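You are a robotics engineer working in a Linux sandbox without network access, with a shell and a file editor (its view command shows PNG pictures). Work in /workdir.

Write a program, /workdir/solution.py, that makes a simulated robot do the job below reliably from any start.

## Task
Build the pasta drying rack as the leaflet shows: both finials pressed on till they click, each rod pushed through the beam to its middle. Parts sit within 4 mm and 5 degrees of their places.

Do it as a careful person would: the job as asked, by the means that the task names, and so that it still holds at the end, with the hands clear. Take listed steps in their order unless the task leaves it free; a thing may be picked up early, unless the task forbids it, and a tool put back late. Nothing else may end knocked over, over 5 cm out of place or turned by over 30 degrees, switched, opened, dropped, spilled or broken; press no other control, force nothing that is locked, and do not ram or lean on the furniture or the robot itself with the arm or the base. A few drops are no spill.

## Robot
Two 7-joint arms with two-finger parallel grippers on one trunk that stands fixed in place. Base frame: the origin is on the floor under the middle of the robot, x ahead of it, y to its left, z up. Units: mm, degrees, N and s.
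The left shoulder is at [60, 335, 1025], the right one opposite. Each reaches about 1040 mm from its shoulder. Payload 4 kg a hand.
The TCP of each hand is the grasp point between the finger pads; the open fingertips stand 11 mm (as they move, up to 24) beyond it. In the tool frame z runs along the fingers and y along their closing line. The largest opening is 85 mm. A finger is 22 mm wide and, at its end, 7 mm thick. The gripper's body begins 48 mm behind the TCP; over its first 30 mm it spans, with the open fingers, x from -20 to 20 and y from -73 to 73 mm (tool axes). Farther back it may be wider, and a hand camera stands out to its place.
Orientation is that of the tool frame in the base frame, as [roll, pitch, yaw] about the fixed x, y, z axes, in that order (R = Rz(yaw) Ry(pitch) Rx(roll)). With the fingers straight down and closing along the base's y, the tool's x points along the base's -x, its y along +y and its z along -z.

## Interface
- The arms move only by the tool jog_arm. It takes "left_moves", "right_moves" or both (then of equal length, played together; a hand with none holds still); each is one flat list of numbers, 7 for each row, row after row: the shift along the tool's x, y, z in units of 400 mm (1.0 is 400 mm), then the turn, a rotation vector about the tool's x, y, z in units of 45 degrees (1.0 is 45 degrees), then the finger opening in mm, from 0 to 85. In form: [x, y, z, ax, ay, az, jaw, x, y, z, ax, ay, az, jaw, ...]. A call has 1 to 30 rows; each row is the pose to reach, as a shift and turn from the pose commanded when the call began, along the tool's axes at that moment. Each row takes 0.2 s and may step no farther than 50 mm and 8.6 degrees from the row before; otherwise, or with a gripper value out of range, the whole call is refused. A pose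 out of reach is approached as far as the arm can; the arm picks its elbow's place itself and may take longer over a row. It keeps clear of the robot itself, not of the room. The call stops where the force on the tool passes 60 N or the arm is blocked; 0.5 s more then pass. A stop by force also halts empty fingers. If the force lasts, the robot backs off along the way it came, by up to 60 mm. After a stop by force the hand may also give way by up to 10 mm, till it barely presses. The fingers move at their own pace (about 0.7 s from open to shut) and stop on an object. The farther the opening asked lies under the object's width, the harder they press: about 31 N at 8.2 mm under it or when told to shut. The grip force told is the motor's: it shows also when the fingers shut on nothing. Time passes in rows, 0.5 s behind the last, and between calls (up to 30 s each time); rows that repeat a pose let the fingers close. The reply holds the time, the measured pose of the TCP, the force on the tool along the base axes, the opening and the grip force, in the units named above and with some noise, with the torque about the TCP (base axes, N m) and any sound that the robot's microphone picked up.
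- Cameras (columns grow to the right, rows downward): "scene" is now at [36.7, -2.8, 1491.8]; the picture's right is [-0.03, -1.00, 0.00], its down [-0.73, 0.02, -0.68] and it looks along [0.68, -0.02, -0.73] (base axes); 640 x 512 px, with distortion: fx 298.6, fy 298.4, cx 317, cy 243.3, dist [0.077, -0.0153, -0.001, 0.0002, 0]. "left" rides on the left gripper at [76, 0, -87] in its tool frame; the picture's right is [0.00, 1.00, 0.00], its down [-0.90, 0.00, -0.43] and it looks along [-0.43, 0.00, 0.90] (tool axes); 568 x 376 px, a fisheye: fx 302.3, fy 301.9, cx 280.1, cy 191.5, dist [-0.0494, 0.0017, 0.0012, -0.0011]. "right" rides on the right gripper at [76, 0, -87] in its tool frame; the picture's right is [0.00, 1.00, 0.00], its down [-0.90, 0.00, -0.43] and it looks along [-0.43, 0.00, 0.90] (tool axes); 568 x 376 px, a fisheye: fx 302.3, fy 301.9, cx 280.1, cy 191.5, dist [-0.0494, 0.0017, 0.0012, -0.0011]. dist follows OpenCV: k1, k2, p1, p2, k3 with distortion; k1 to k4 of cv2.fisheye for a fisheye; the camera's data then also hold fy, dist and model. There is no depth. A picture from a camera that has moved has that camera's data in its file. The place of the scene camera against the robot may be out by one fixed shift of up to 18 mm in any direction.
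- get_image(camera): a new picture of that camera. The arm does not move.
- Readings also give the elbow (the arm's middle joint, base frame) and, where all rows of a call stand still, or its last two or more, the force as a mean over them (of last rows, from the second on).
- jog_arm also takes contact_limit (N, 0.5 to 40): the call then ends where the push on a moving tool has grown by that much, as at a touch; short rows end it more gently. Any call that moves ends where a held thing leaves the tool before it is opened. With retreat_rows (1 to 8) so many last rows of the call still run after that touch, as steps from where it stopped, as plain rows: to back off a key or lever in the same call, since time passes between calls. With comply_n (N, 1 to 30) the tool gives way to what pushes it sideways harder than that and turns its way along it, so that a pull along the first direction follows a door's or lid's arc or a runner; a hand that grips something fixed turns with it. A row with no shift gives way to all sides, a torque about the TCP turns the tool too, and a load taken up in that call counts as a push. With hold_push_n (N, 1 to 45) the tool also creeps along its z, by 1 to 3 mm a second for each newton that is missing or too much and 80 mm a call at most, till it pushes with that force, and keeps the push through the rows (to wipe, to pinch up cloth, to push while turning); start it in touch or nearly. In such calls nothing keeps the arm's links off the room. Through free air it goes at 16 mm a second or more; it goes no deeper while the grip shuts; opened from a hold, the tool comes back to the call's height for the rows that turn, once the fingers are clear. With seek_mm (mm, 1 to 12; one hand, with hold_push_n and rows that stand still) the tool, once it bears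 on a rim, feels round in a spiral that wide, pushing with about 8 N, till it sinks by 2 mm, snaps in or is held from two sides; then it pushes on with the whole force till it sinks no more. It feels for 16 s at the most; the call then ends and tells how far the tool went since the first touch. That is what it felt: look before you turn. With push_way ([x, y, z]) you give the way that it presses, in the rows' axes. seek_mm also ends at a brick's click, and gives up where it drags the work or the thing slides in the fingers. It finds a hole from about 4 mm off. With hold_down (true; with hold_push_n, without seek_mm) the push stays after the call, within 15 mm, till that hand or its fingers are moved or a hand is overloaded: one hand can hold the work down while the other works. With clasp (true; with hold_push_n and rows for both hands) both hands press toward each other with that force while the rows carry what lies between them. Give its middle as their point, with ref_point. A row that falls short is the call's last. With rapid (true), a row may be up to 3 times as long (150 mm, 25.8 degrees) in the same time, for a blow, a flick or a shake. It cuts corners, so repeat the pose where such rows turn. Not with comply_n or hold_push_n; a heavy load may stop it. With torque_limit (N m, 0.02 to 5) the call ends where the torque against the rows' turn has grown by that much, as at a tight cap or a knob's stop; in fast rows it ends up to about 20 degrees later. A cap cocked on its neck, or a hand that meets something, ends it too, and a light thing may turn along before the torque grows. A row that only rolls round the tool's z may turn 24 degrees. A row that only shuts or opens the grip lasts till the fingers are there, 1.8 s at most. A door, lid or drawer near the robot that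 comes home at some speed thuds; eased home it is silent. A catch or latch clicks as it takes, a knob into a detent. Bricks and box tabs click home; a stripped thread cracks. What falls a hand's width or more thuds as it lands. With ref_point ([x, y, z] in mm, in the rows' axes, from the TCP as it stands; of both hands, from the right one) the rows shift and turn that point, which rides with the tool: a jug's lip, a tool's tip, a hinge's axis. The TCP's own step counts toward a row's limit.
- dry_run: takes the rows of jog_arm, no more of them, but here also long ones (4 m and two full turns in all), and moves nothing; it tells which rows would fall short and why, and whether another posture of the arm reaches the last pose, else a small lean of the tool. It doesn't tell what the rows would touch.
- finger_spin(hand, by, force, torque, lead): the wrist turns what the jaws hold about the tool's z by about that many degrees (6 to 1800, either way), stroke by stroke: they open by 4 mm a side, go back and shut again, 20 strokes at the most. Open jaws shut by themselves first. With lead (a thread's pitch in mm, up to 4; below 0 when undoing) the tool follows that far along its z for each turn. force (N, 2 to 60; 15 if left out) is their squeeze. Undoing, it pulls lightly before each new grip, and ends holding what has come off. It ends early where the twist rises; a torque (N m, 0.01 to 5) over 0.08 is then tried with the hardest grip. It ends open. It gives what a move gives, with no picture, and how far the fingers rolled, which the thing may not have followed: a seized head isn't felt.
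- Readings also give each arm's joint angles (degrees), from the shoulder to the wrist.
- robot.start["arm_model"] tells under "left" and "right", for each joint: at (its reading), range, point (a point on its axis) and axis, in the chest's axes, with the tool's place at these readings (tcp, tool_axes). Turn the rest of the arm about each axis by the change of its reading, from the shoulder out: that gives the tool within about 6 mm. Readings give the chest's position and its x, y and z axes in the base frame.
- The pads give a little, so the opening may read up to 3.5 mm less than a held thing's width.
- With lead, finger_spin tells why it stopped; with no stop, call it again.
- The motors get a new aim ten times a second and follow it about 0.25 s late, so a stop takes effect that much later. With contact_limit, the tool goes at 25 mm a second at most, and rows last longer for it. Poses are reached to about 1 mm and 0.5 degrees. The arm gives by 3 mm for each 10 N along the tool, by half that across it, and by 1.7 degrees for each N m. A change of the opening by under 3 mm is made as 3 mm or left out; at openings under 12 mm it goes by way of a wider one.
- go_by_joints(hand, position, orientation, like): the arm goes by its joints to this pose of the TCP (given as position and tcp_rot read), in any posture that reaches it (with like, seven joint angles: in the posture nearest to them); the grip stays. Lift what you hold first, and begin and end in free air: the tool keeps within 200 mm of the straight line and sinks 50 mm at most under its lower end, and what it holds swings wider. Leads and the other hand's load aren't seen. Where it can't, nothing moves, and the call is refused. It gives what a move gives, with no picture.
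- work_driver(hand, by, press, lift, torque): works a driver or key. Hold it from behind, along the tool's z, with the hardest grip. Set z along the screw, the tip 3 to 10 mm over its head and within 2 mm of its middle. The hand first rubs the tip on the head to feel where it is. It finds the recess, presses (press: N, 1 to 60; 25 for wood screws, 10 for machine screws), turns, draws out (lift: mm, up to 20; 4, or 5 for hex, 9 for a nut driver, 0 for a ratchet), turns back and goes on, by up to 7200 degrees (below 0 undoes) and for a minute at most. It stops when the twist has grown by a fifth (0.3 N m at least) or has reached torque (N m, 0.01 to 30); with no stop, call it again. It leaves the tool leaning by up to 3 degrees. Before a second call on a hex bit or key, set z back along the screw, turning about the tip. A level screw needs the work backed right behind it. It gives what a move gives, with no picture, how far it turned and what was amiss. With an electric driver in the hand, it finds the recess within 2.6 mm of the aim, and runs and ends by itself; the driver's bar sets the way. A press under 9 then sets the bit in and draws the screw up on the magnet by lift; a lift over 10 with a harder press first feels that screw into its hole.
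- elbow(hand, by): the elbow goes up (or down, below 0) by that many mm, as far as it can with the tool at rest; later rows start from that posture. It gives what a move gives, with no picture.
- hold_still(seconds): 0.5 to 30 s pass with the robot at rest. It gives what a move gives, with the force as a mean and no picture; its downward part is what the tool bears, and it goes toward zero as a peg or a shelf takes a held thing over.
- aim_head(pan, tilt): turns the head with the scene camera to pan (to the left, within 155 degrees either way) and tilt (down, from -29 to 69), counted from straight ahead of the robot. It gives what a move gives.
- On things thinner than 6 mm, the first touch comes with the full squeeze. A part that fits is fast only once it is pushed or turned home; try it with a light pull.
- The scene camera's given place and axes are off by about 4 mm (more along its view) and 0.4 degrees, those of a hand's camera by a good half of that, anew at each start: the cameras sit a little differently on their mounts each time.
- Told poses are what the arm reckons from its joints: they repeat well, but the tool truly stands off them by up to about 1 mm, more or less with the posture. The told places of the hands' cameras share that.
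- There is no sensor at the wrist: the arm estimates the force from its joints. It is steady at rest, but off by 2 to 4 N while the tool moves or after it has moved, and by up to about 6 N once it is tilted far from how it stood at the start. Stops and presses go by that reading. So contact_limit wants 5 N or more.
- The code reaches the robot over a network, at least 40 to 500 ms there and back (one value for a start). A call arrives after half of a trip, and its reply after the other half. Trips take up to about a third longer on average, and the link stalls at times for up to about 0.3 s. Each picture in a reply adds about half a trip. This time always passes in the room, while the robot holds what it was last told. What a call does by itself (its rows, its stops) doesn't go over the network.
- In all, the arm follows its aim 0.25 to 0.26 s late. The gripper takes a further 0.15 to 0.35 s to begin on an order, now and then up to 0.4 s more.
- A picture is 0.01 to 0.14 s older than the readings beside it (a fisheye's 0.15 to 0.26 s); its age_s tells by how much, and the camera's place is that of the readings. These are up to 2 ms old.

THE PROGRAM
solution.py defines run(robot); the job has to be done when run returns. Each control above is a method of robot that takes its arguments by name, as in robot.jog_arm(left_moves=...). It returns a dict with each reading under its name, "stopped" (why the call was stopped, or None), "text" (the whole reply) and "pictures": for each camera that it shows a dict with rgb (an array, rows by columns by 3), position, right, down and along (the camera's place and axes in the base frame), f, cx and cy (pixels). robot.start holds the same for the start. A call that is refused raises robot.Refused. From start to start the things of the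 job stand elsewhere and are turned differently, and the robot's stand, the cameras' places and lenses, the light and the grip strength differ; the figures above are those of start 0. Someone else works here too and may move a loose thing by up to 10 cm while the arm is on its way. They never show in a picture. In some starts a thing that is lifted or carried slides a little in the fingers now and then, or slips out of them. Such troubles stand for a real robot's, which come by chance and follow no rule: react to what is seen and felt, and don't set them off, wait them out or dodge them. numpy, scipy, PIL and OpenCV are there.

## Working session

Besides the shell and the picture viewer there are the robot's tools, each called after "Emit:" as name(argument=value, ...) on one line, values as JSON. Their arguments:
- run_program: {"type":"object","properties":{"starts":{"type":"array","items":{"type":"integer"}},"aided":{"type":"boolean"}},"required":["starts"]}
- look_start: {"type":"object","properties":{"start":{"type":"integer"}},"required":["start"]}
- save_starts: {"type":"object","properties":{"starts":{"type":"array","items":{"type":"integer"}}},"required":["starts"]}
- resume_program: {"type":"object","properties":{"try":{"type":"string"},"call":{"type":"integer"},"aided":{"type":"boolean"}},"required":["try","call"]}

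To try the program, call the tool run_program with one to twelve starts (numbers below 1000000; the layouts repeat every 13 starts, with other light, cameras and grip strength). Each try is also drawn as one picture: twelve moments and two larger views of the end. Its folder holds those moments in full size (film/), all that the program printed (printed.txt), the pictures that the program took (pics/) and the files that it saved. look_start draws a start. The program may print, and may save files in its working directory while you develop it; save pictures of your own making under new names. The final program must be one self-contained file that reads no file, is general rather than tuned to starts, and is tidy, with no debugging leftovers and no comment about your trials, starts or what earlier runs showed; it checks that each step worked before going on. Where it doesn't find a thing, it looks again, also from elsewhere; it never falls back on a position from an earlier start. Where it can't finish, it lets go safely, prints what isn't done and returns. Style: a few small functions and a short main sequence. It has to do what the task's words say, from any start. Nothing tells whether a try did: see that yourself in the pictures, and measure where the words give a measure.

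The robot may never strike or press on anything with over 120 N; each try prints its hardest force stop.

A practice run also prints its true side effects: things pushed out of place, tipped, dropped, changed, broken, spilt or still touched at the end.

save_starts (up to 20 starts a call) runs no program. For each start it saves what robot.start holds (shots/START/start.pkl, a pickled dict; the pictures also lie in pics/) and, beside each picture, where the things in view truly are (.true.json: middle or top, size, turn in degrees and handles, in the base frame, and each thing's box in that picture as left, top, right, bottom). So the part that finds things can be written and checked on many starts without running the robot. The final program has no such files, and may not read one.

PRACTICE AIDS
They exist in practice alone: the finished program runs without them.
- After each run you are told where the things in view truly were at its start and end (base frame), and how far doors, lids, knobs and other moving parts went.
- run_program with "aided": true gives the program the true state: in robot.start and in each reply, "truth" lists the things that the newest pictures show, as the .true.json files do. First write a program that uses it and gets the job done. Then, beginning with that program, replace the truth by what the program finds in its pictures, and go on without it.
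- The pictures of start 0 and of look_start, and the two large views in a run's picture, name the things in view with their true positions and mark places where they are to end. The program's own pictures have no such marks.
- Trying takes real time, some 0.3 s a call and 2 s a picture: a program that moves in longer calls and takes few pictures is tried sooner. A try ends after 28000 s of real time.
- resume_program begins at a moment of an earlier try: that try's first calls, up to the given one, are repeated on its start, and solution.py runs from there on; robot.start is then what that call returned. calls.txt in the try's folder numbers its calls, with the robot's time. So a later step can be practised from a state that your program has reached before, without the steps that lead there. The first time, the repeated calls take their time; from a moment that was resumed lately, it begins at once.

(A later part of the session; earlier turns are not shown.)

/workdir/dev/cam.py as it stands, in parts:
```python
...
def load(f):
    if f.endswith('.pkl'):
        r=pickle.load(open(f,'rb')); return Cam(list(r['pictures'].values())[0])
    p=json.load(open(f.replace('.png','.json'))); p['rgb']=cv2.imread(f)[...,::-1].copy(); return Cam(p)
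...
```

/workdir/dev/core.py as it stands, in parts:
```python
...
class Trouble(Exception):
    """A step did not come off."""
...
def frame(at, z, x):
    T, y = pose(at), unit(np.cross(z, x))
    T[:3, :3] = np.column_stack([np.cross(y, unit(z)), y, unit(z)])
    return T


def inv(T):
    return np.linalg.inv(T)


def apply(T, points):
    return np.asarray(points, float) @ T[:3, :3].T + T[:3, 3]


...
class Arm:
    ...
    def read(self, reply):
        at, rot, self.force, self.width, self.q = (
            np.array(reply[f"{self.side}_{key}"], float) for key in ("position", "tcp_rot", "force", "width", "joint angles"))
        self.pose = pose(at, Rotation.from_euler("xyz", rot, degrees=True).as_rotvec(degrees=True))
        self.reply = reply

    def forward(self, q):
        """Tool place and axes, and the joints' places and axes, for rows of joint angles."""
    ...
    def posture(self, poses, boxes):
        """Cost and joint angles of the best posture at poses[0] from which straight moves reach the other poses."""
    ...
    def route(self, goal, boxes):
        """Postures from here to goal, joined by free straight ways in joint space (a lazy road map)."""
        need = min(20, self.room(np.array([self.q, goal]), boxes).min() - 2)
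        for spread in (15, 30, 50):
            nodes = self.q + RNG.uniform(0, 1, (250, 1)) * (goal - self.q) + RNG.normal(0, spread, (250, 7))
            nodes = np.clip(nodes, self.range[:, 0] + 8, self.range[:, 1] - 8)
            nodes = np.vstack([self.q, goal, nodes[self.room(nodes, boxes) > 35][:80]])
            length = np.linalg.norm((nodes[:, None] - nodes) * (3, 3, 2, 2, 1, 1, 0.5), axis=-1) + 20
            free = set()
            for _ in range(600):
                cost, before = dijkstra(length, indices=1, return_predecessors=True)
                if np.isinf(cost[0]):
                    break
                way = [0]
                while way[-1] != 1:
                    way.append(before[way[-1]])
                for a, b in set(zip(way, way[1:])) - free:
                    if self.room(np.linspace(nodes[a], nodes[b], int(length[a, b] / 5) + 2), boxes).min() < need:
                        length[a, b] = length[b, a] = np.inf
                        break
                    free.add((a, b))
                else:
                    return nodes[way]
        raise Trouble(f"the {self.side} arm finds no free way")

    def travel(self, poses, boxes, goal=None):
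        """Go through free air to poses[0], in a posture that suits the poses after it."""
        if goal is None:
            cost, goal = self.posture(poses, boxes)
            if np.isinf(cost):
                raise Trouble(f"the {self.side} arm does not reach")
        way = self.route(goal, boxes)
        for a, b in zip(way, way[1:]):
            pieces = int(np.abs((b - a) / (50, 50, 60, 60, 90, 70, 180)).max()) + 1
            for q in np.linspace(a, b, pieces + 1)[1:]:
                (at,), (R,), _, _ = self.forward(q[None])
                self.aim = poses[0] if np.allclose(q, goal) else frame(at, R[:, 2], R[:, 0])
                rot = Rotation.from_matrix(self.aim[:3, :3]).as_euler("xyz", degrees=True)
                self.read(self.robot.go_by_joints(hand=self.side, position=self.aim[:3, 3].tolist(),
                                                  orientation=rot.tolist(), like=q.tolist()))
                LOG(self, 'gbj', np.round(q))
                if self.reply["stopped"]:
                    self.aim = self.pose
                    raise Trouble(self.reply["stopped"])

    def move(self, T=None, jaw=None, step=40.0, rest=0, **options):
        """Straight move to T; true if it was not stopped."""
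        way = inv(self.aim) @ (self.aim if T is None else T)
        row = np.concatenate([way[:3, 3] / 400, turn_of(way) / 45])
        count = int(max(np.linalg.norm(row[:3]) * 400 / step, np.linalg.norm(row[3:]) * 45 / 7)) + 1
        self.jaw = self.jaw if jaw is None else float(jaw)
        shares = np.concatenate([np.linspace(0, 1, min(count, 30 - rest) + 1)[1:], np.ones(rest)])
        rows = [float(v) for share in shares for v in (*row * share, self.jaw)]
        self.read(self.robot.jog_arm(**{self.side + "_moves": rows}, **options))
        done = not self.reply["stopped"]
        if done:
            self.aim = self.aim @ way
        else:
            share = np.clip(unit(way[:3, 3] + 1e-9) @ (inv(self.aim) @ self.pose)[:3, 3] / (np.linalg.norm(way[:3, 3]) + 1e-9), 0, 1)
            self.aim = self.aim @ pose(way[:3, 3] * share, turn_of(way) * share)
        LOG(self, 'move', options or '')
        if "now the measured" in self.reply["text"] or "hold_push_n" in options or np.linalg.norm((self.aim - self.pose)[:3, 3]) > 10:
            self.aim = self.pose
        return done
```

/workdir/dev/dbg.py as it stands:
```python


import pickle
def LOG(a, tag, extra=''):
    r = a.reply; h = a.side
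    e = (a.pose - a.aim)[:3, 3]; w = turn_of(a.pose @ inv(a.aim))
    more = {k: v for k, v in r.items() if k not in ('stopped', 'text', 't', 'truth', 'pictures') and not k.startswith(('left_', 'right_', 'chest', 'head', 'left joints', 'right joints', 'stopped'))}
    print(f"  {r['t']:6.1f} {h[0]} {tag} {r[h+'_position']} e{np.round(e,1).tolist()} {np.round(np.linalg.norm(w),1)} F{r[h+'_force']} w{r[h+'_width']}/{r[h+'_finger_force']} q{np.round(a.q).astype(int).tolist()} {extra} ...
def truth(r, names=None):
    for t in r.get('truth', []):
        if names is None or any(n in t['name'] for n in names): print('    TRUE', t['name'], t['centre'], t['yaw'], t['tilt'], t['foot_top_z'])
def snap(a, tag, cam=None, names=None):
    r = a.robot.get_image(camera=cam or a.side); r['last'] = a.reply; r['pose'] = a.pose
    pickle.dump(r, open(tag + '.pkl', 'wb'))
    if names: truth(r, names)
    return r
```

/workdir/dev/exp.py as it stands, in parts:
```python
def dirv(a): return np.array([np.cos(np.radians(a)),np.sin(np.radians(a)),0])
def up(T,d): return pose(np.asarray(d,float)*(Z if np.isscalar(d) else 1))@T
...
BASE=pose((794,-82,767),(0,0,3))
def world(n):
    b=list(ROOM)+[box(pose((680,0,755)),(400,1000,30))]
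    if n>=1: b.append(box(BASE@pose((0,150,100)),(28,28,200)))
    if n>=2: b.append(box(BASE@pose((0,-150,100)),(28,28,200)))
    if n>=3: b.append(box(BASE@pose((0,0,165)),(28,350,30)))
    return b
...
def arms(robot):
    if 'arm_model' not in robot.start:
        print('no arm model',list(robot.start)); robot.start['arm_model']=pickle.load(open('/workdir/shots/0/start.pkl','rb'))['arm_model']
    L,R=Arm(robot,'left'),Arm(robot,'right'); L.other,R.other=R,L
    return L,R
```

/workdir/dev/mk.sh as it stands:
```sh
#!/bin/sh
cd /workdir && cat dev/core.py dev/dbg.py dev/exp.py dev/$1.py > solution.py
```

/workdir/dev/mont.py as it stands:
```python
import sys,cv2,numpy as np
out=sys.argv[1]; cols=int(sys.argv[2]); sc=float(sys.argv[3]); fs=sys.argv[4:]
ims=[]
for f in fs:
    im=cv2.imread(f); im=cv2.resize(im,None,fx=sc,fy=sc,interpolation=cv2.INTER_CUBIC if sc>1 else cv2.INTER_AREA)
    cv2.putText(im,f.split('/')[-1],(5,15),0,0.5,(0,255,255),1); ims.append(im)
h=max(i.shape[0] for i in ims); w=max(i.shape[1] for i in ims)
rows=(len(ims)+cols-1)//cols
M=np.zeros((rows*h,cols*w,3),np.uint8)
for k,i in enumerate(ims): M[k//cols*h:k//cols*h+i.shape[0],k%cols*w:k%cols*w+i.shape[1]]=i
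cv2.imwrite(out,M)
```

```bash
cd /workdir && python - <<'E'
s=open('dev/core.py').read()
a=s.index("    def travel(self"); b=s.index("    def move(self")
s=s[:a]+'''    def travel(self, poses, boxes):
        """Go through free air to poses[0], in a posture that suits the poses after it."""
        for attempt in range(6):
            cost, goal = self.posture(poses, boxes)
            if np.isinf(cost):
                raise Trouble(f"the {self.side} arm does not reach")
            try:
                way = self.route(goal, boxes)
                for a, b in zip(way, way[1:]):
                    pieces = int(np.abs((b - a) / (50, 50, 60, 60, 90, 70, 180)).max()) + 1 + attempt
                    for q in np.linspace(a, b, pieces + 1)[1:]:
                        self.swing(q, poses[0] if np.allclose(q, goal) else None)
                return
            except self.robot.Refused as e:
                print('REFUSED', e, np.round(self.q), np.round(q), np.round(goal))
        raise Trouble(f"the {self.side} arm finds no way")

    def swing(self, q, T):
        (at,), (R,), _, _ = self.forward(q[None])
        T = frame(at, R[:, 2], R[:, 0]) if T is None else T
        rot = Rotation.from_matrix(T[:3, :3]).as_euler("xyz", degrees=True)
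        self.read(self.robot.go_by_joints(hand=self.side, position=T[:3, 3].tolist(), orientation=rot.tolist(), like=q.tolist()))
        self.aim = self.pose if self.reply["stopped"] else T
        LOG(self, 'gbj', np.round(q))
        if self.reply["stopped"]:
            raise Trouble(self.reply["stopped"])

'''+s[b:]
s=s.replace("for spread in (15, 30, 50):","for spread in (6, 15, 30, 50):")
open('dev/core.py','w').write(s)
E
cat > dev/e6.py <<'E'
def finial2(a,c,pin,f,yaw,grasp=True):
    g=dirv(yaw)
    G=frame(c+Z*12+g*0,s*g-s*Z,s*g+s*Z)
    if grasp:
        a.travel([up(G,90),G],world(3))
        a.move(up(G,30),jaw=44); snap(a,a.side+'fpre'); a.move(G,step=15); a.move(jaw=0); snap(a,a.side+'fgrip',names=['finial'])
        a.move(up(G,100))
    held=inv(G)@frame(c-Z*14,Z,g); held[1,3]=0
    P=frame(pin,Z,f)@inv(held)
    a.travel([up(P,70),up(P,-20),up(P,-90*f)],world(3))
    a.move(up(P,6)); snap(a,a.side+'fover',names=['finial'])
    for k in range(16):
        if not a.move(up(P,4-2*k),step=4,rest=3): break
        if a.force[2]>45: break
        if k%3==0: snap(a,a.side+'f%d'%k,names=['finial','beam'])
    snap(a,a.side+'fdown',names=['finial','beam'])
    a.move(a.pose); a.move(jaw=60); a.move(up(a.aim,-80*f+40*Z)); snap(a,a.side+'fdone',names=['finial','beam','upright','base'])
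def run(robot):
    L,R=arms(robot); f=dirv(3); L.jaw=0; R.jaw=60
    finial2(L,np.array([662,90,754.]),apply(BASE,(0,150,194)),f,-60,False)
E
dev/mk.sh e6; tail -2 runs/013_start0/calls.txt
```

```text
79 167.8 s jog_arm
80 169.9 s go_by_joints
```

Emit:
resume_program(try="013_start0", call=80, aided=true)

```text
start 0: the program ran to its end; ended at 204 s after 34 calls; force stops 0; side effects: none; picture: runs/014_start0/film.png
truly, at the start (base frame, mm): pasta rack base middle [794.0, -82.0, 753.0], turned -87.0 degrees; rack upright middle [584.0, 108.0, 754.0], turned -97.0 degrees; rack upright middle [584.0, -137.0, 754.0], turned -92.0 degrees; rack beam middle [523.0, -15.0, 755.0], turned 90.0 degrees; drying rod middle [739.0, 395.0, 756.0], turned -112.0 degrees; drying rod middle [723.0, 357.0, 756.0], turned -112.0 degrees; drying rod middle [707.0, 318.0, 756.0], turned -112.0 degrees; drying rod middle [691.0, 279.0, 756.0], turned -112.0 degrees; drying rod middle [670.0, -365.0, 756.0], turned -51.0 degrees; drying rod middle [696.0, -397.0, 756.0], turned -51.0 degrees; drying rod middle [723.0, -430.0, 756.0], turned -51.0 degrees; drying rod middle [749.0, -463.0, 756.0], turned -51.0 degrees; rack finial middle [662.0, 90.0, 754.0], turned -144.0 degrees; rack finial middle [649.0, -89.0, 754.0], turned -161.0 degrees
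truly, at the end (base frame, mm): pasta rack base middle [794.0, -82.0, 753.0], turned -87.0 degrees; rack upright middle [785.0, 68.0, 854.0], turned -177.0 degrees; rack upright middle [800.0, -232.0, 854.0], turned 3.0 degrees; rack beam middle [792.0, -82.0, 932.0], turned 93.0 degrees; drying rod middle [739.0, 395.0, 756.0], turned -112.0 degrees; drying rod middle [723.0, 357.0, 756.0], turned -112.0 degrees; drying rod middle [707.0, 318.0, 756.0], turned -112.0 degrees; drying rod middle [691.0, 279.0, 756.0], turned -112.0 degrees; drying rod middle [670.0, -365.0, 756.0], turned -51.0 degrees; drying rod middle [696.0, -397.0, 756.0], turned -51.0 degrees; drying rod middle [723.0, -430.0, 756.0], turned -51.0 degrees; drying rod middle [749.0, -463.0, 756.0], turned -51.0 degrees; rack finial middle [784.0, 68.0, 961.0], turned -80.0 degrees; rack finial middle [649.0, -89.0, 754.0], turned -161.0 degrees; rod rest middle [710.0, -414.0, 746.0], turned -51.0 degrees; pasta rack leaflet middle [997.0, 79.0, 873.0], turned -91.0 degrees
.6/31.3 q[6, 53, -48, 70, -95, -54, 101]   
   190.6 l move [785.5, 67.4, 974.1] e[-0.6, -0.4, 1.1] 0.4 F[-1.0, -1.3, 4.4] w27.6/30.8 q[6, 53, -48, 71, -95, -54, 101]   
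    TRUE rack beam [794.0, -82.0, 932.0] 93.0 0 [917.0, 947.0]
    TRUE rack finial [786.0, 68.0, 962.0] -81.0 0 [948.0, 976.0]
    TRUE rack finial [649.0, -89.0, 754.0] -161.0 0 [740.0, 767.0]
   192.0 l move [785.5, 67.3, 974.1] e[-0.6, -0.5, 3.1] 0.5 F[-1.2, -1.2, 6.0] w27.6/30.9 q[6, 53, -48, 71, -95, -54, 101]   
   193.4 l move [785.6, 67.2, 974.0] e[-0.5, -0.6, 5.0] 0.6 F[-1.3, -1.1, 8.1] w27.6/30.7 q[6, 53, -48, 71, -94, -54, 100]   
   194.8 l move [785.6, 67.4, 973.9] e[-0.5, -0.4, 6.9] 0.7 F[-1.5, -1.7, 10.1] w27.6/31.2 q[6, 53, -48, 71, -94, -54, 100]   
    TRUE rack beam [794.0, -82.0, 932.0] 93.0 0 [917.0, 947.0]
    TRUE rack finial [787.0, 68.0, 962.0] -81.0 0 [948.0, 976.0]
    TRUE rack finial [649.0, -89.0, 754.0] -161.0 0 [740.0, 767.0]
   196.2 l move [786.1, 67.3, 972.9] e[-0.0, -0.5, 7.9] 0.8 F[-1.9, -0.9, 11.4] w27.6/31.1 q[6, 53, -48, 71, -94, -54, 100]   {'heard': 'snap'}
   197.6 l move [786.5, 67.5, 973.0] e[0.4, -0.3, 10.0] 0.9 F[-2.3, -1.4, 12.9] w27.6/31.0 q[6, 53, -48, 71, -94, -53, 100]   
   199.5 l move [787.4, 67.0, 971.5] e[1.3, -0.8, 10.5] 0.6 F[-3.4, -0.7, 22.6] w27.6/31.0 q[6, 53, -47, 71, -94, -53, 100]   
    TRUE rack beam [795.0, -83.0, 932.0] 93.0 1 [917.0, 947.0]
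    TRUE rack finial [788.0, 68.0, 961.0] -80.0 1 [947.0, 975.0]
    TRUE rack finial [649.0, -89.0, 754.0] -161.0 0 [740.0, 767.0]
    TRUE rack beam [795.0, -83.0, 932.0] 93.0 1 [917.0, 947.0]
    TRUE rack finial [788.0, 68.0, 961.0] -80.0 1 [947.0, 975.0]
    TRUE rack finial [649.0, -89.0, 754.0] -161.0 0 [740.0, 767.0]
   200.5 l move [787.4, 67.0, 971.5] e[0.0, 0.0, 0.0] 0.1 F[-3.4, -0.5, 22.4] w27.6/30.7 q[6, 53, -47, 71, -94, -53, 100]   
   202.2 l move [787.6, 66.8, 970.6] e[0.2, -0.2, -0.9] 0.1 F[-0.8, -1.3, 1.4] w60.3/0.1 q[6, 53, -47, 71, -94, -53, 100]   
   203.4 l move [706.7, 64.6, 993.2] e[-0.8, 1.8, -18.3] 1.4 F[-0.9, -1.4, 0.9] w60.3/0.0 q[6, 44, -49, 84, -97, -56, 93]   
    TRUE pasta rack base [794.0, -82.0, 753.0] -87.0 0 [740.0, 767.0]
    TRUE rack upright [787.0, 68.0, 854.0] -177.0 0 [746.0, 961.0]
    TRUE rack upright [802.0, -232.0, 854.0] 3.0 0 [746.0, 961.0]
    TRUE rack beam [794.0, -82.0, 932.0] 93.0 0 [917.0, 947.0]
    TRUE rack finial [787.0, 68.0, 961.0] -80.0 0 [947.0, 975.0]
    TRUE rack finial [649.0, -89.0, 754.0] -161.0 0 [740.0, 767.0]
```

```bash
cd /workdir && head -20 runs/014_start0/printed.txt | cut -c1-220; ls runs/014_start0/pics | grep png; tail -3 runs/014_start0/calls.txt; python dev/mont.py pics/a.png 3 1 $(ls runs/013_start0/pics/*.png | tail -2) $(ls runs/014_start0/pics/*.png | tail -8 | sed -n '1p;3p;6p;8p'); python - <<'E'
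import pickle
r=pickle.load(open('/workdir/runs/014_start0/leftfdown.pkl','rb'))['last']
print(r['text'][-500:])
E
```

```text
REFUSED it found no way there; nothing moved [ -4.  43. -58.  82. -50.   1.  78.] [   6.   50.  -55.   62. -100.  -63.  113.] [   6.   50.  -55.   62. -100.  -63.  113.]
REFUSED it found no way there; nothing moved [ -4.  43. -58.  82. -50.   1.  78.] [  1.  47. -58.  72. -74. -31.  95.] [  5.  51. -57.  62. -98. -64. 112.]
   172.2 l gbj [773.7, -84.4, 1180.6] e[-0.4, -0.1, -0.2] 0.2 F[-2.0, -0.4, 0.5] w27.6/31.1 q[-2, 47, -61, 75, -67, -22, 92] [ -1.  45. -57.  75. -67. -20.  89.]  
   173.8 l gbj [816.7, 0.7, 1131.2] e[-0.2, -0.0, -0.1] 0.2 F[-0.9, -1.6, 1.3] w27.6/30.6 q[4, 47, -53, 69, -85, -40, 101] [  3.  48. -55.  69. -84. -41. 101.]  
   175.7 l gbj [785.7, 67.6, 1056.0] e[-0.4, -0.2, -1.0] 0.3 F[-1.8, -1.1, 2.5] w27.6/30.6 q[6, 49, -52, 62, -102, -61, 112] [   6.   50.  -54.   62. -101.  -62.  113.]  
   176.6 l move [785.7, 67.3, 992.9] e[-0.4, -0.5, -0.1] 0.4 F[-0.7, -0.9, 1.2] w27.6/31.2 q[6, 52, -49, 69, -96, -55, 103]   
    TRUE rack finial [787.0, 68.0, 981.0] -81.0 0 [967.0, 995.0]
    TRUE rack finial [649.0, -89.0, 754.0] -161.0 0 [740.0, 767.0]
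   178.1 l move [786.2, 67.4, 990.6] e[0.1, -0.4, -0.4] 0.3 F[-0.2, -0.4, 1.6] w27.6/30.3 q[6, 52, -49, 69, -96, -55, 103]   
    TRUE rack beam [794.0, -82.0, 932.0] 93.0 0 [917.0, 947.0]
    TRUE rack finial [787.0, 68.0, 979.0] -81.0 0 [965.0, 992.0]
    TRUE rack finial [649.0, -89.0, 754.0] -161.0 0 [740.0, 767.0]
   179.6 l move [786.2, 67.4, 988.2] e[0.1, -0.4, -0.8] 0.3 F[-1.0, -0.8, 2.3] w27.6/30.6 q[6, 52, -49, 69, -96, -55, 103]   
   180.9 l move [786.3, 67.4, 986.5] e[0.2, -0.4, -0.5] 0.3 F[-1.3, -0.2, 2.0] w27.6/31.4 q[6, 52, -49, 69, -96, -55, 103]   
   182.3 l move [786.1, 67.4, 984.8] e[-0.0, -0.4, -0.2] 0.3 F[-1.1, -0.2, 2.5] w27.6/30.7 q[6, 52, -49, 70, -96, -55, 102]   
    TRUE rack beam [794.0, -82.0, 932.0] 93.0 0 [917.0, 947.0]
    TRUE rack finial [787.0, 68.0, 973.0] -81.0 0 [959.0, 987.0]
    TRUE rack finial [649.0, -89.0, 754.0] -161.0 0 [740.0, 767.0]
   183.7 l move [785.8, 67.4, 984.3] e[-0.3, -0.4, 1.3] 0.3 F[-1.6, 0.0, 5.1] w27.6/30.5 q[6, 52, -48, 70, -96, -55, 102]   
   185.1 l move [785.9, 67.4, 981.4] e[-0.2, -0.4, 0.4] 0.3 F[-1.7, -1.1, 1.5] w27.6/30.6 q[6, 52, -48, 70, -96, -55, 102]   
115_left.png
117_left.png
122_left.png
126_left.png
130_left.png
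135_left.png
139_left.png
140_left.png
145_left.png
110 202.2 s jog_arm
111 203.4 s jog_arm
112 203.4 s get_image
380.0, 1000.2]
right_tcp_rot: [179.7, 0.2, 89.9]
right_force: [0.3, -1.3, 0.8]
right_mean force: [0.29, -1.31, 0.87]
right_wrist_torque: [0.21, -0.08, -0.01]
right_width: 60.1
right_finger_force: 0.2
right_joint angles: [17.9, 38.1, 45.4, 69.5, -26.2, 82.2, 114.2]
right_elbow: [312.0, -255.8, 1353.0]
left joints allow a turn about the tool's z of: [70.0, -280.0]
chest position: [-0.6, 0.1, 1025.0]
chest axes: [[1.0, 0.0, 0.0006], [0.0, 1.0, 0.0], [-0.0006, 0.0, 1.0]]
head pan, tilt: [-1.7, 47.1]
```

View /workdir/pics/a.png

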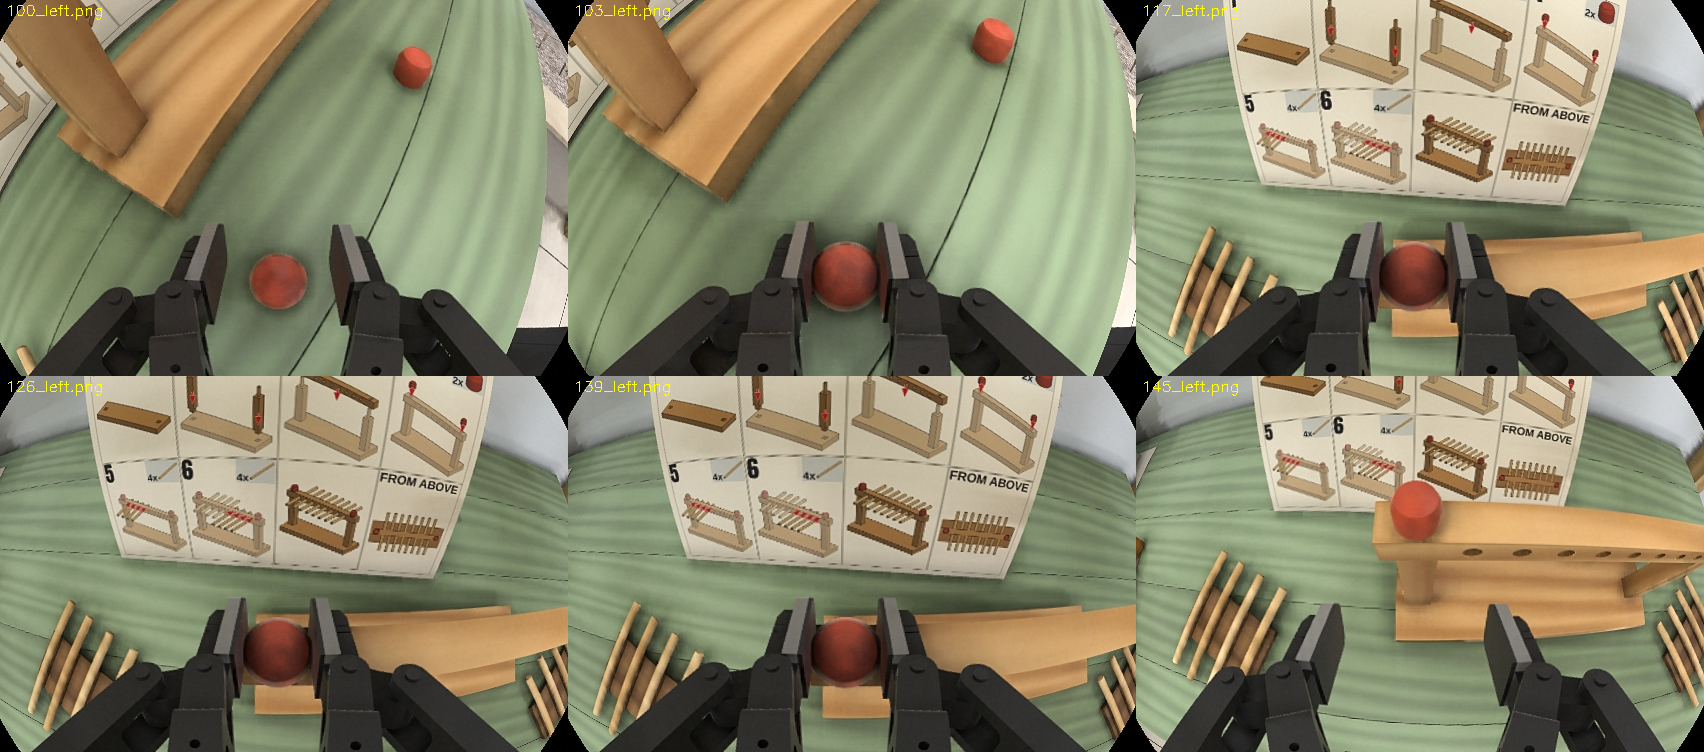

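```bash
cd /workdir && python - <<'E'
s=open('dev/core.py').read()
s=s.replace(''' or np.linalg.norm((self.aim - self.pose)[:3, 3]) > 10:''',''':''')
open('dev/core.py','w').write(s)
E
cat > dev/e7.py <<'E'
def finial(a,c,pin,f,yaw):
    g=dirv(yaw)
    G=frame(c+Z*12+g*0,s*g-s*Z,s*g+s*Z)
    a.travel([up(G,90),G],world(3))
    a.move(up(G,30),jaw=44); a.move(G,step=15); a.move(jaw=0)
    a.move(up(G,100))
    held=inv(G)@frame(c-Z*14,Z,g); held[1,3]=0
    P=frame(pin,Z,f)@inv(held)
    a.travel([up(P,70),up(P,-20),up(P,-90*f)],world(3))
    a.move(up(P,15-0)@np.eye(4)); a.move(up(P,-60*f+15*Z)); snap(a,a.side+'fover',names=['finial','beam']); a.move(up(P,15))
    for k in range(20):
        if not a.move(up(P,4-3*k),step=4,rest=2): break
        if a.force[2]>40 or 'heard' in a.reply: break
    a.move(up(P,-13)); a.move(jaw=60); a.move(up(a.aim,-80*f+40*Z)); snap(a,a.side+'fdone',names=['finial','beam','upright','base'])
def rod(a,c,yaw,hole,f,tag):
    u=dirv(yaw)
    G=frame(c-u*72+Z*12,s*u-s*Z,s*u+s*Z)
    a.travel([up(G,90),G],world(3))
    a.move(up(G,50),jaw=26); snap(a,tag+'pre'); a.move(G,step=15); a.move(jaw=0); snap(a,tag+'grip')
    held=inv(a.pose)@frame(c,Z,u); held[1,3]=0
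    a.load=np.array([(*apply(held,(x,0,0)),12) for x in range(-90,100,30)])
    a.move(up(G,100)); snap(a,tag+'lift')
    P=frame(hole,Z,f)@inv(held)
    a.travel([up(P,-160*f),P],world(3))
    a.move(up(P,-120*f)); r=snap(a,tag+'near',names=['beam'])
    print([ (t['centre'],t['yaw'],t['tilt'],t['foot_top_z']) for t in r['truth'] if 'rod' in t['name'] and t['centre'][2]>800])
    for d in (-114,-110,-105,-98,-90,-80,-60,-30,0):
        a.move(up(P,d*f),step=4,rest=2); r=snap(a,tag+'in%d'%-d,names=['beam'])
        print([ (t['centre'],t['yaw'],t['tilt'],t['foot_top_z']) for t in r['truth'] if 'rod' in t['name'] and t['centre'][2]>800])
        b=[t for t in r['truth'] if 'beam' in t['name']][0]
        if b['tilt']>4: break
    a.move(jaw=22); a.load=np.zeros((0,4)); a.move(up(a.aim,Z*60-f*40)); r=snap(a,tag+'done',names=['beam','base'])
    print([ (t['centre'],t['yaw'],t['tilt'],t['foot_top_z']) for t in r['truth'] if 'rod' in t['name'] and t['centre'][2]>800])
def run(robot):
    L,R=arms(robot); f=dirv(3); L.jaw=60; R.jaw=60
    L.travel([frame((600,330,1000),-Z,-Y)],world(3))
    finial(R,np.array([649,-89,754.]),apply(BASE,(0,-150,194)),f,30)
    R.travel([frame((600,-380,1000),-Z,Y)],world(3))
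    rod(L,np.array([691,279,756.]),-22,apply(BASE,(0,115.5,165)),f,'r0')
E
dev/mk.sh e7
```

```text
(no output)
```

Emit:
resume_program(try="014_start0", call=111, aided=true)

```text
start 0: the program ran to its end; ended at 291 s after 64 calls; force stops 0; side effects: none; picture: runs/015_start0/film.png
truly, at the start (base frame, mm): pasta rack base middle [794.0, -82.0, 753.0], turned -87.0 degrees; rack upright middle [584.0, 108.0, 754.0], turned -97.0 degrees; rack upright middle [584.0, -137.0, 754.0], turned -92.0 degrees; rack beam middle [523.0, -15.0, 755.0], turned 90.0 degrees; drying rod middle [739.0, 395.0, 756.0], turned -112.0 degrees; drying rod middle [723.0, 357.0, 756.0], turned -112.0 degrees; drying rod middle [707.0, 318.0, 756.0], turned -112.0 degrees; drying rod middle [691.0, 279.0, 756.0], turned -112.0 degrees; drying rod middle [670.0, -365.0, 756.0], turned -51.0 degrees; drying rod middle [696.0, -397.0, 756.0], turned -51.0 degrees; drying rod middle [723.0, -430.0, 756.0], turned -51.0 degrees; drying rod middle [749.0, -463.0, 756.0], turned -51.0 degrees; rack finial middle [662.0, 90.0, 754.0], turned -144.0 degrees; rack finial middle [649.0, -89.0, 754.0], turned -161.0 degrees
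truly, at the end (base frame, mm): pasta rack base middle [794.0, -82.0, 753.0], turned -87.0 degrees; rack upright middle [786.0, 68.0, 853.0], turned -177.0 degrees; rack upright middle [801.0, -232.0, 853.0], turned 2.0 degrees; rack beam middle [794.0, -82.0, 932.0], turned 93.0 degrees; drying rod middle [739.0, 395.0, 756.0], turned -112.0 degrees; drying rod middle [723.0, 357.0, 756.0], turned -112.0 degrees; drying rod middle [707.0, 318.0, 756.0], turned -112.0 degrees; drying rod middle [788.0, 34.0, 932.0], turned -87.0 degrees; drying rod middle [670.0, -365.0, 756.0], turned -51.0 degrees; drying rod middle [696.0, -397.0, 756.0], turned -51.0 degrees; drying rod middle [723.0, -430.0, 756.0], turned -51.0 degrees; drying rod middle [749.0, -463.0, 756.0], turned -51.0 degrees; rack finial middle [786.0, 68.0, 961.0], turned -81.0 degrees; rack finial middle [801.0, -232.0, 961.0], turned 169.0 degrees; rod rest middle [710.0, -414.0, 746.0], turned -51.0 degrees; pasta rack leaflet middle [997.0, 79.0, 873.0], turned -91.0 degrees
-93, -53, 69]   
    TRUE rack beam [793.0, -82.0, 932.0] 93.0 0 [917.0, 947.0]
[([674.0, 28.0, 932.0], -87.0, 90, [926.0, 938.0])]
   275.6 l move [606.2, 23.3, 943.4] e[-0.1, -0.4, -0.1] 0.2 F[-2.4, -1.5, 1.3] w11.7/30.5 q[20, 39, -37, 100, -93, -53, 70]   
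    TRUE rack beam [794.0, -82.0, 932.0] 93.0 0 [917.0, 947.0]
[([678.0, 27.0, 932.0], -87.0, 90, [926.0, 938.0])]
   277.0 l move [610.8, 23.4, 943.4] e[-0.4, -0.5, -0.1] 0.1 F[-2.1, -1.9, 1.7] w11.7/30.9 q[20, 39, -37, 99, -93, -53, 70]   
    TRUE rack beam [794.0, -82.0, 932.0] 93.0 0 [917.0, 947.0]
[([683.0, 28.0, 932.0], -87.0, 90, [926.0, 938.0])]
   278.5 l move [618.0, 24.6, 943.2] e[-0.2, 0.3, -0.3] 0.1 F[-2.7, -2.7, 1.4] w11.7/30.7 q[20, 39, -36, 98, -93, -52, 71]   
    TRUE rack beam [794.0, -82.0, 932.0] 93.0 0 [917.0, 947.0]
[([690.0, 29.0, 932.0], -87.0, 90, [926.0, 938.0])]
   280.1 l move [626.2, 24.6, 943.3] e[-0.0, -0.1, -0.2] 0.3 F[-1.7, -2.2, 1.4] w11.7/30.5 q[20, 40, -36, 97, -94, -52, 72]   
    TRUE rack beam [794.0, -82.0, 932.0] 93.0 0 [917.0, 947.0]
[([699.0, 29.0, 932.0], -87.0, 90, [926.0, 938.0])]
   281.8 l move [636.2, 25.0, 943.6] e[-0.0, -0.2, 0.1] 0.2 F[-1.9, -1.1, 1.7] w11.7/30.8 q[19, 41, -36, 95, -94, -52, 74]   
    TRUE rack beam [794.0, -82.0, 932.0] 93.0 0 [917.0, 947.0]
[([708.0, 29.0, 932.0], -87.0, 90, [926.0, 938.0])]
   283.8 l move [655.7, 26.6, 943.6] e[-0.5, 0.3, 0.1] 0.2 F[-1.8, -1.7, 2.0] w11.7/31.4 q[18, 42, -37, 92, -94, -52, 77]   
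    TRUE rack beam [794.0, -82.0, 932.0] 93.0 0 [917.0, 947.0]
[([728.0, 31.0, 932.0], -87.0, 90, [926.0, 938.0])]
   286.5 l move [685.8, 28.0, 943.4] e[-0.3, 0.1, -0.1] 0.2 F[-2.6, -0.9, 0.9] w11.7/30.6 q[16, 45, -37, 88, -95, -51, 81]   
    TRUE rack beam [794.0, -82.0, 932.0] 93.0 0 [917.0, 947.0]
[([758.0, 32.0, 932.0], -87.0, 90, [926.0, 938.0])]
   289.1 l move [716.0, 29.6, 943.3] e[-0.1, 0.2, -0.2] 0.2 F[-1.8, -1.5, 1.3] w11.7/30.4 q[16, 47, -36, 82, -96, -50, 86]   
    TRUE rack beam [794.0, -82.0, 932.0] 93.0 0 [917.0, 947.0]
[([788.0, 34.0, 932.0], -87.0, 90, [926.0, 938.0])]
   290.4 l move [715.9, 29.7, 943.3] e[-0.2, 0.3, -0.2] 0.2 F[-1.8, -1.5, 1.4] w21.6/0.0 q[16, 47, -36, 82, -96, -50, 86]   
   291.3 l move [675.6, 27.8, 1003.5] e[-0.6, 0.5, -0.0] 0.1 F[-1.6, -1.3, 0.7] w21.6/0.1 q[15, 40, -40, 85, -102, -54, 90]   
    TRUE pasta rack base [794.0, -82.0, 753.0] -87.0 0 [740.0, 767.0]
    TRUE rack beam [794.0, -82.0, 932.0] 93.0 0 [917.0, 947.0]
[([788.0, 34.0, 932.0], -87.0, 90, [926.0, 937.0])]
```

```bash
cd /workdir && cut -c1-200 runs/015_start0/printed.txt | grep -v gbj
```

```text
   219.2 r move [648.5, -89.4, 795.5] e[-0.5, -0.4, -0.5] 0.3 F[2.4, 0.0, 0.4] w43.9/0.1 q[48, 56, 46, 113, -132, 46, 121]   
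   220.2 r move [649.1, -88.9, 766.3] e[0.1, 0.1, 0.3] 0.2 F[1.4, 0.6, 1.4] w43.9/0.1 q[48, 60, 45, 113, -137, 48, 124]   
   222.0 r move [649.1, -89.7, 766.0] e[0.1, -0.7, 0.0] 0.2 F[1.7, 0.4, 1.5] w27.3/31.3 q[48, 61, 45, 113, -137, 48, 124]   
   223.3 r move [648.8, -89.3, 866.7] e[-0.2, -0.3, 0.7] 0.2 F[2.2, 0.6, -0.3] w27.3/31.0 q[49, 46, 46, 112, -119, 39, 113]   
   229.9 r move [801.3, -232.5, 1002.2] e[-0.6, -0.7, 0.2] 0.1 F[2.0, 0.0, 0.2] w27.3/30.6 q[40, 46, 59, 82, -71, 36, 44]   
   231.0 r move [741.8, -234.5, 1001.4] e[-0.1, 0.4, -0.6] 0.1 F[3.4, -0.6, 0.9] w27.3/30.5 q[46, 40, 59, 95, -74, 30, 52]   
    TRUE rack beam [793.0, -82.0, 932.0] 93.0 0 [917.0, 947.0]
    TRUE rack finial [786.0, 68.0, 961.0] -80.0 0 [947.0, 975.0]
    TRUE rack finial [742.0, -235.0, 989.0] 171.0 0 [975.0, 1003.0]
   232.2 r move [801.5, -231.3, 1001.2] e[-0.4, 0.5, -0.8] 0.1 F[1.6, 0.8, 0.6] w27.3/30.9 q[41, 47, 60, 82, -72, 36, 44]   
   233.8 r move [801.8, -231.6, 991.1] e[-0.1, 0.2, 0.1] 0.1 F[1.4, -0.4, 0.8] w27.3/31.0 q[40, 47, 59, 83, -73, 35, 45]   
   234.9 r move [801.9, -231.6, 988.1] e[0.0, 0.2, 0.1] 0.1 F[1.9, -0.2, 0.4] w27.3/30.7 q[40, 48, 59, 83, -74, 35, 46]   
   236.1 r move [801.8, -231.3, 985.3] e[-0.1, 0.5, 0.3] 0.1 F[2.0, -1.3, 0.5] w27.3/30.9 q[40, 48, 58, 83, -74, 34, 46]   
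   237.2 r move [801.9, -231.5, 982.1] e[0.0, 0.3, 0.1] 0.0 F[1.9, -1.3, 1.0] w27.3/31.4 q[40, 48, 58, 84, -74, 34, 47]   
   238.4 r move [801.8, -231.4, 978.9] e[-0.1, 0.4, -0.1] 0.1 F[1.8, -1.2, 1.2] w27.3/30.8 q[40, 48, 58, 84, -75, 34, 47]   
   239.6 r move [801.8, -231.5, 976.0] e[-0.1, 0.3, 0.0] 0.1 F[1.3, -0.9, 1.3] w27.3/31.0 q[40, 48, 57, 84, -75, 33, 48]   
   240.7 r move [801.6, -231.5, 974.6] e[-0.3, 0.3, 1.6] 0.1 F[1.3, -1.1, 3.7] w27.3/31.0 q[40, 48, 57, 84, -76, 33, 48]   
   241.9 r move [801.8, -231.6, 974.5] e[-0.1, 0.2, 4.5] 0.3 F[1.3, -1.1, 6.2] w26.8/30.4 q[40, 48, 56, 84, -76, 33, 49]   
   243.0 r move [802.6, -231.9, 974.2] e[0.7, -0.1, 7.2] 0.4 F[1.0, -0.9, 8.9] w26.8/30.1 q[39, 48, 56, 84, -76, 32, 49]   
   244.2 r move [802.6, -231.8, 973.0] e[0.7, -0.0, 9.0] 0.7 F[0.7, -0.2, 11.0] w26.8/30.4 q[39, 48, 56, 85, -77, 32, 50]   {'heard': 'snap'}
   245.7 r move [801.7, -231.6, 973.6] e[-0.2, 0.2, -0.4] 0.4 F[1.0, 0.2, -1.2] w26.8/30.7 q[39, 48, 56, 84, -75, 33, 48]   
   247.8 r move [802.5, -232.1, 973.7] e[0.6, -0.3, -0.3] 0.2 F[0.7, -1.6, 0.4] w59.5/0.1 q[39, 48, 56, 84, -75, 33, 48]   
   249.1 r move [721.9, -236.2, 1014.8] e[-0.1, -0.2, 0.8] 0.1 F[1.9, -1.1, 0.1] w60.1/0.0 q[49, 37, 62, 98, -72, 30, 52]   
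    TRUE pasta rack base [794.0, -82.0, 753.0] -87.0 0 [740.0, 767.0]
    TRUE rack upright [786.0, 68.0, 853.0] -177.0 0 [746.0, 961.0]
    TRUE rack upright [801.0, -232.0, 853.0] 2.0 0 [746.0, 961.0]
    TRUE rack beam [793.0, -82.0, 932.0] 93.0 0 [917.0, 947.0]
    TRUE rack finial [786.0, 68.0, 961.0] -80.0 0 [947.0, 975.0]
    TRUE rack finial [801.0, -232.0, 961.0] 169.0 0 [947.0, 975.0]
   260.6 l move [624.6, 306.1, 817.5] e[0.4, 0.1, -0.5] 0.1 F[-1.9, -0.2, 0.9] w26.5/0.0 q[-35, 49, -36, 121, 1, -22, 38]   
   262.0 l move [624.5, 306.0, 767.7] e[0.3, 0.0, -0.3] 0.1 F[-0.5, -0.7, 2.1] w26.5/0.1 q[-33, 56, -34, 121, 4, -28, 40]   
   263.4 l move [624.3, 306.0, 767.5] e[0.1, 0.0, -0.5] 0.2 F[-0.5, -0.7, 2.2] w11.7/30.4 q[-33, 56, -34, 121, 4, -28, 40]   
   264.6 l move [623.3, 306.3, 868.3] e[-0.9, 0.3, 0.3] 0.2 F[-1.5, 0.3, -1.1] w11.7/30.9 q[-36, 41, -39, 120, 1, -14, 35]   
   272.7 l move [596.0, 22.7, 943.7] e[-0.3, -0.4, 0.2] 0.2 F[-2.0, -0.6, 0.5] w11.7/30.5 q[21, 38, -37, 101, -94, -53, 68]   
    TRUE rack beam [793.0, -82.0, 932.0] 93.0 0 [917.0, 947.0]
[([668.0, 27.0, 933.0], -87.0, 90, [926.0, 939.0])]
   274.1 l move [602.0, 24.1, 943.2] e[-0.3, 0.6, -0.3] 0.2 F[-2.5, -1.2, 0.8] w11.7/31.0 q[21, 38, -37, 100, -93, -53, 69]   
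    TRUE rack beam [793.0, -82.0, 932.0] 93.0 0 [917.0, 947.0]
[([674.0, 28.0, 932.0], -87.0, 90, [926.0, 938.0])]
   275.6 l move [606.2, 23.3, 943.4] e[-0.1, -0.4, -0.1] 0.2 F[-2.4, -1.5, 1.3] w11.7/30.5 q[20, 39, -37, 100, -93, -53, 70]   
    TRUE rack beam [794.0, -82.0, 932.0] 93.0 0 [917.0, 947.0]
[([678.0, 27.0, 932.0], -87.0, 90, [926.0, 938.0])]
   277.0 l move [610.8, 23.4, 943.4] e[-0.4, -0.5, -0.1] 0.1 F[-2.1, -1.9, 1.7] w11.7/30.9 q[20, 39, -37, 99, -93, -53, 70]   
    TRUE rack beam [794.0, -82.0, 932.0] 93.0 0 [917.0, 947.0]
[([683.0, 28.0, 932.0], -87.0, 90, [926.0, 938.0])]
   278.5 l move [618.0, 24.6, 943.2] e[-0.2, 0.3, -0.3] 0.1 F[-2.7, -2.7, 1.4] w11.7/30.7 q[20, 39, -36, 98, -93, -52, 71]   
    TRUE rack beam [794.0, -82.0, 932.0] 93.0 0 [917.0, 947.0]
[([690.0, 29.0, 932.0], -87.0, 90, [926.0, 938.0])]
   280.1 l move [626.2, 24.6, 943.3] e[-0.0, -0.1, -0.2] 0.3 F[-1.7, -2.2, 1.4] w11.7/30.5 q[20, 40, -36, 97, -94, -52, 72]   
    TRUE rack beam [794.0, -82.0, 932.0] 93.0 0 [917.0, 947.0]
[([699.0, 29.0, 932.0], -87.0, 90, [926.0, 938.0])]
   281.8 l move [636.2, 25.0, 943.6] e[-0.0, -0.2, 0.1] 0.2 F[-1.9, -1.1, 1.7] w11.7/30.8 q[19, 41, -36, 95, -94, -52, 74]   
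    TRUE rack beam [794.0, -82.0, 932.0] 93.0 0 [917.0, 947.0]
[([708.0, 29.0, 932.0], -87.0, 90, [926.0, 938.0])]
   283.8 l move [655.7, 26.6, 943.6] e[-0.5, 0.3, 0.1] 0.2 F[-1.8, -1.7, 2.0] w11.7/31.4 q[18, 42, -37, 92, -94, -52, 77]   
    TRUE rack beam [794.0, -82.0, 932.0] 93.0 0 [917.0, 947.0]
[([728.0, 31.0, 932.0], -87.0, 90, [926.0, 938.0])]
   286.5 l move [685.8, 28.0, 943.4] e[-0.3, 0.1, -0.1] 0.2 F[-2.6, -0.9, 0.9] w11.7/30.6 q[16, 45, -37, 88, -95, -51, 81]   
    TRUE rack beam [794.0, -82.0, 932.0] 93.0 0 [917.0, 947.0]
[([758.0, 32.0, 932.0], -87.0, 90, [926.0, 938.0])]
   289.1 l move [716.0, 29.6, 943.3] e[-0.1, 0.2, -0.2] 0.2 F[-1.8, -1.5, 1.3] w11.7/30.4 q[16, 47, -36, 82, -96, -50, 86]   
    TRUE rack beam [794.0, -82.0, 932.0] 93.0 0 [917.0, 947.0]
[([788.0, 34.0, 932.0], -87.0, 90, [926.0, 938.0])]
   290.4 l move [715.9, 29.7, 943.3] e[-0.2, 0.3, -0.2] 0.2 F[-1.8, -1.5, 1.4] w21.6/0.0 q[16, 47, -36, 82, -96, -50, 86]   
   291.3 l move [675.6, 27.8, 1003.5] e[-0.6, 0.5, -0.0] 0.1 F[-1.6, -1.3, 0.7] w21.6/0.1 q[15, 40, -40, 85, -102, -54, 90]   
    TRUE pasta rack base [794.0, -82.0, 753.0] -87.0 0 [740.0, 767.0]
    TRUE rack beam [794.0, -82.0, 932.0] 93.0 0 [917.0, 947.0]
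[([788.0, 34.0, 932.0], -87.0, 90, [926.0, 937.0])]
```

```bash
cd /workdir && cat > dev/pk.py <<'E'
import sys,cv2,numpy as np,pickle
cols=int(sys.argv[1]); sc=float(sys.argv[2]); fs=sys.argv[3:]
ims=[]
for f in fs:
    im=list(pickle.load(open(f,'rb'))['pictures'].values())[0]['rgb'][...,::-1].copy() if f.endswith('pkl') else cv2.imread(f)
    im=cv2.resize(im,None,fx=sc,fy=sc,interpolation=cv2.INTER_CUBIC if sc>1 else cv2.INTER_AREA)
    cv2.putText(im,f.split('/')[-1],(5,15),0,0.5,(0,255,255),1); ims.append(im)
h=max(i.shape[0] for i in ims); w=max(i.shape[1] for i in ims)
rows=(len(ims)+cols-1)//cols
M=np.zeros((rows*h,cols*w,3),np.uint8)
for k,i in enumerate(ims): M[k//cols*h:k//cols*h+i.shape[0],k%cols*w:k%cols*w+i.shape[1]]=i
cv2.imwrite('/workdir/pics/a.png',M)
E
cd runs/015_start0; python ../../dev/pk.py 3 1.1 rightfover.pkl rightfdone.pkl r0pre.pkl r0grip.pkl r0lift.pkl r0near.pkl r0in105.pkl r0in0.pkl r0done.pkl; tail -30 calls.txt | head -12
```

```text
146 263.4 s jog_arm
147 263.4 s get_image
148 264.6 s jog_arm
149 264.7 s get_image
150 267.7 s go_by_joints
151 270.6 s go_by_joints
152 271.9 s go_by_joints
153 272.7 s jog_arm
154 272.7 s get_image
155 274.1 s jog_arm
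156 274.2 s get_image
157 275.6 s jog_arm
```

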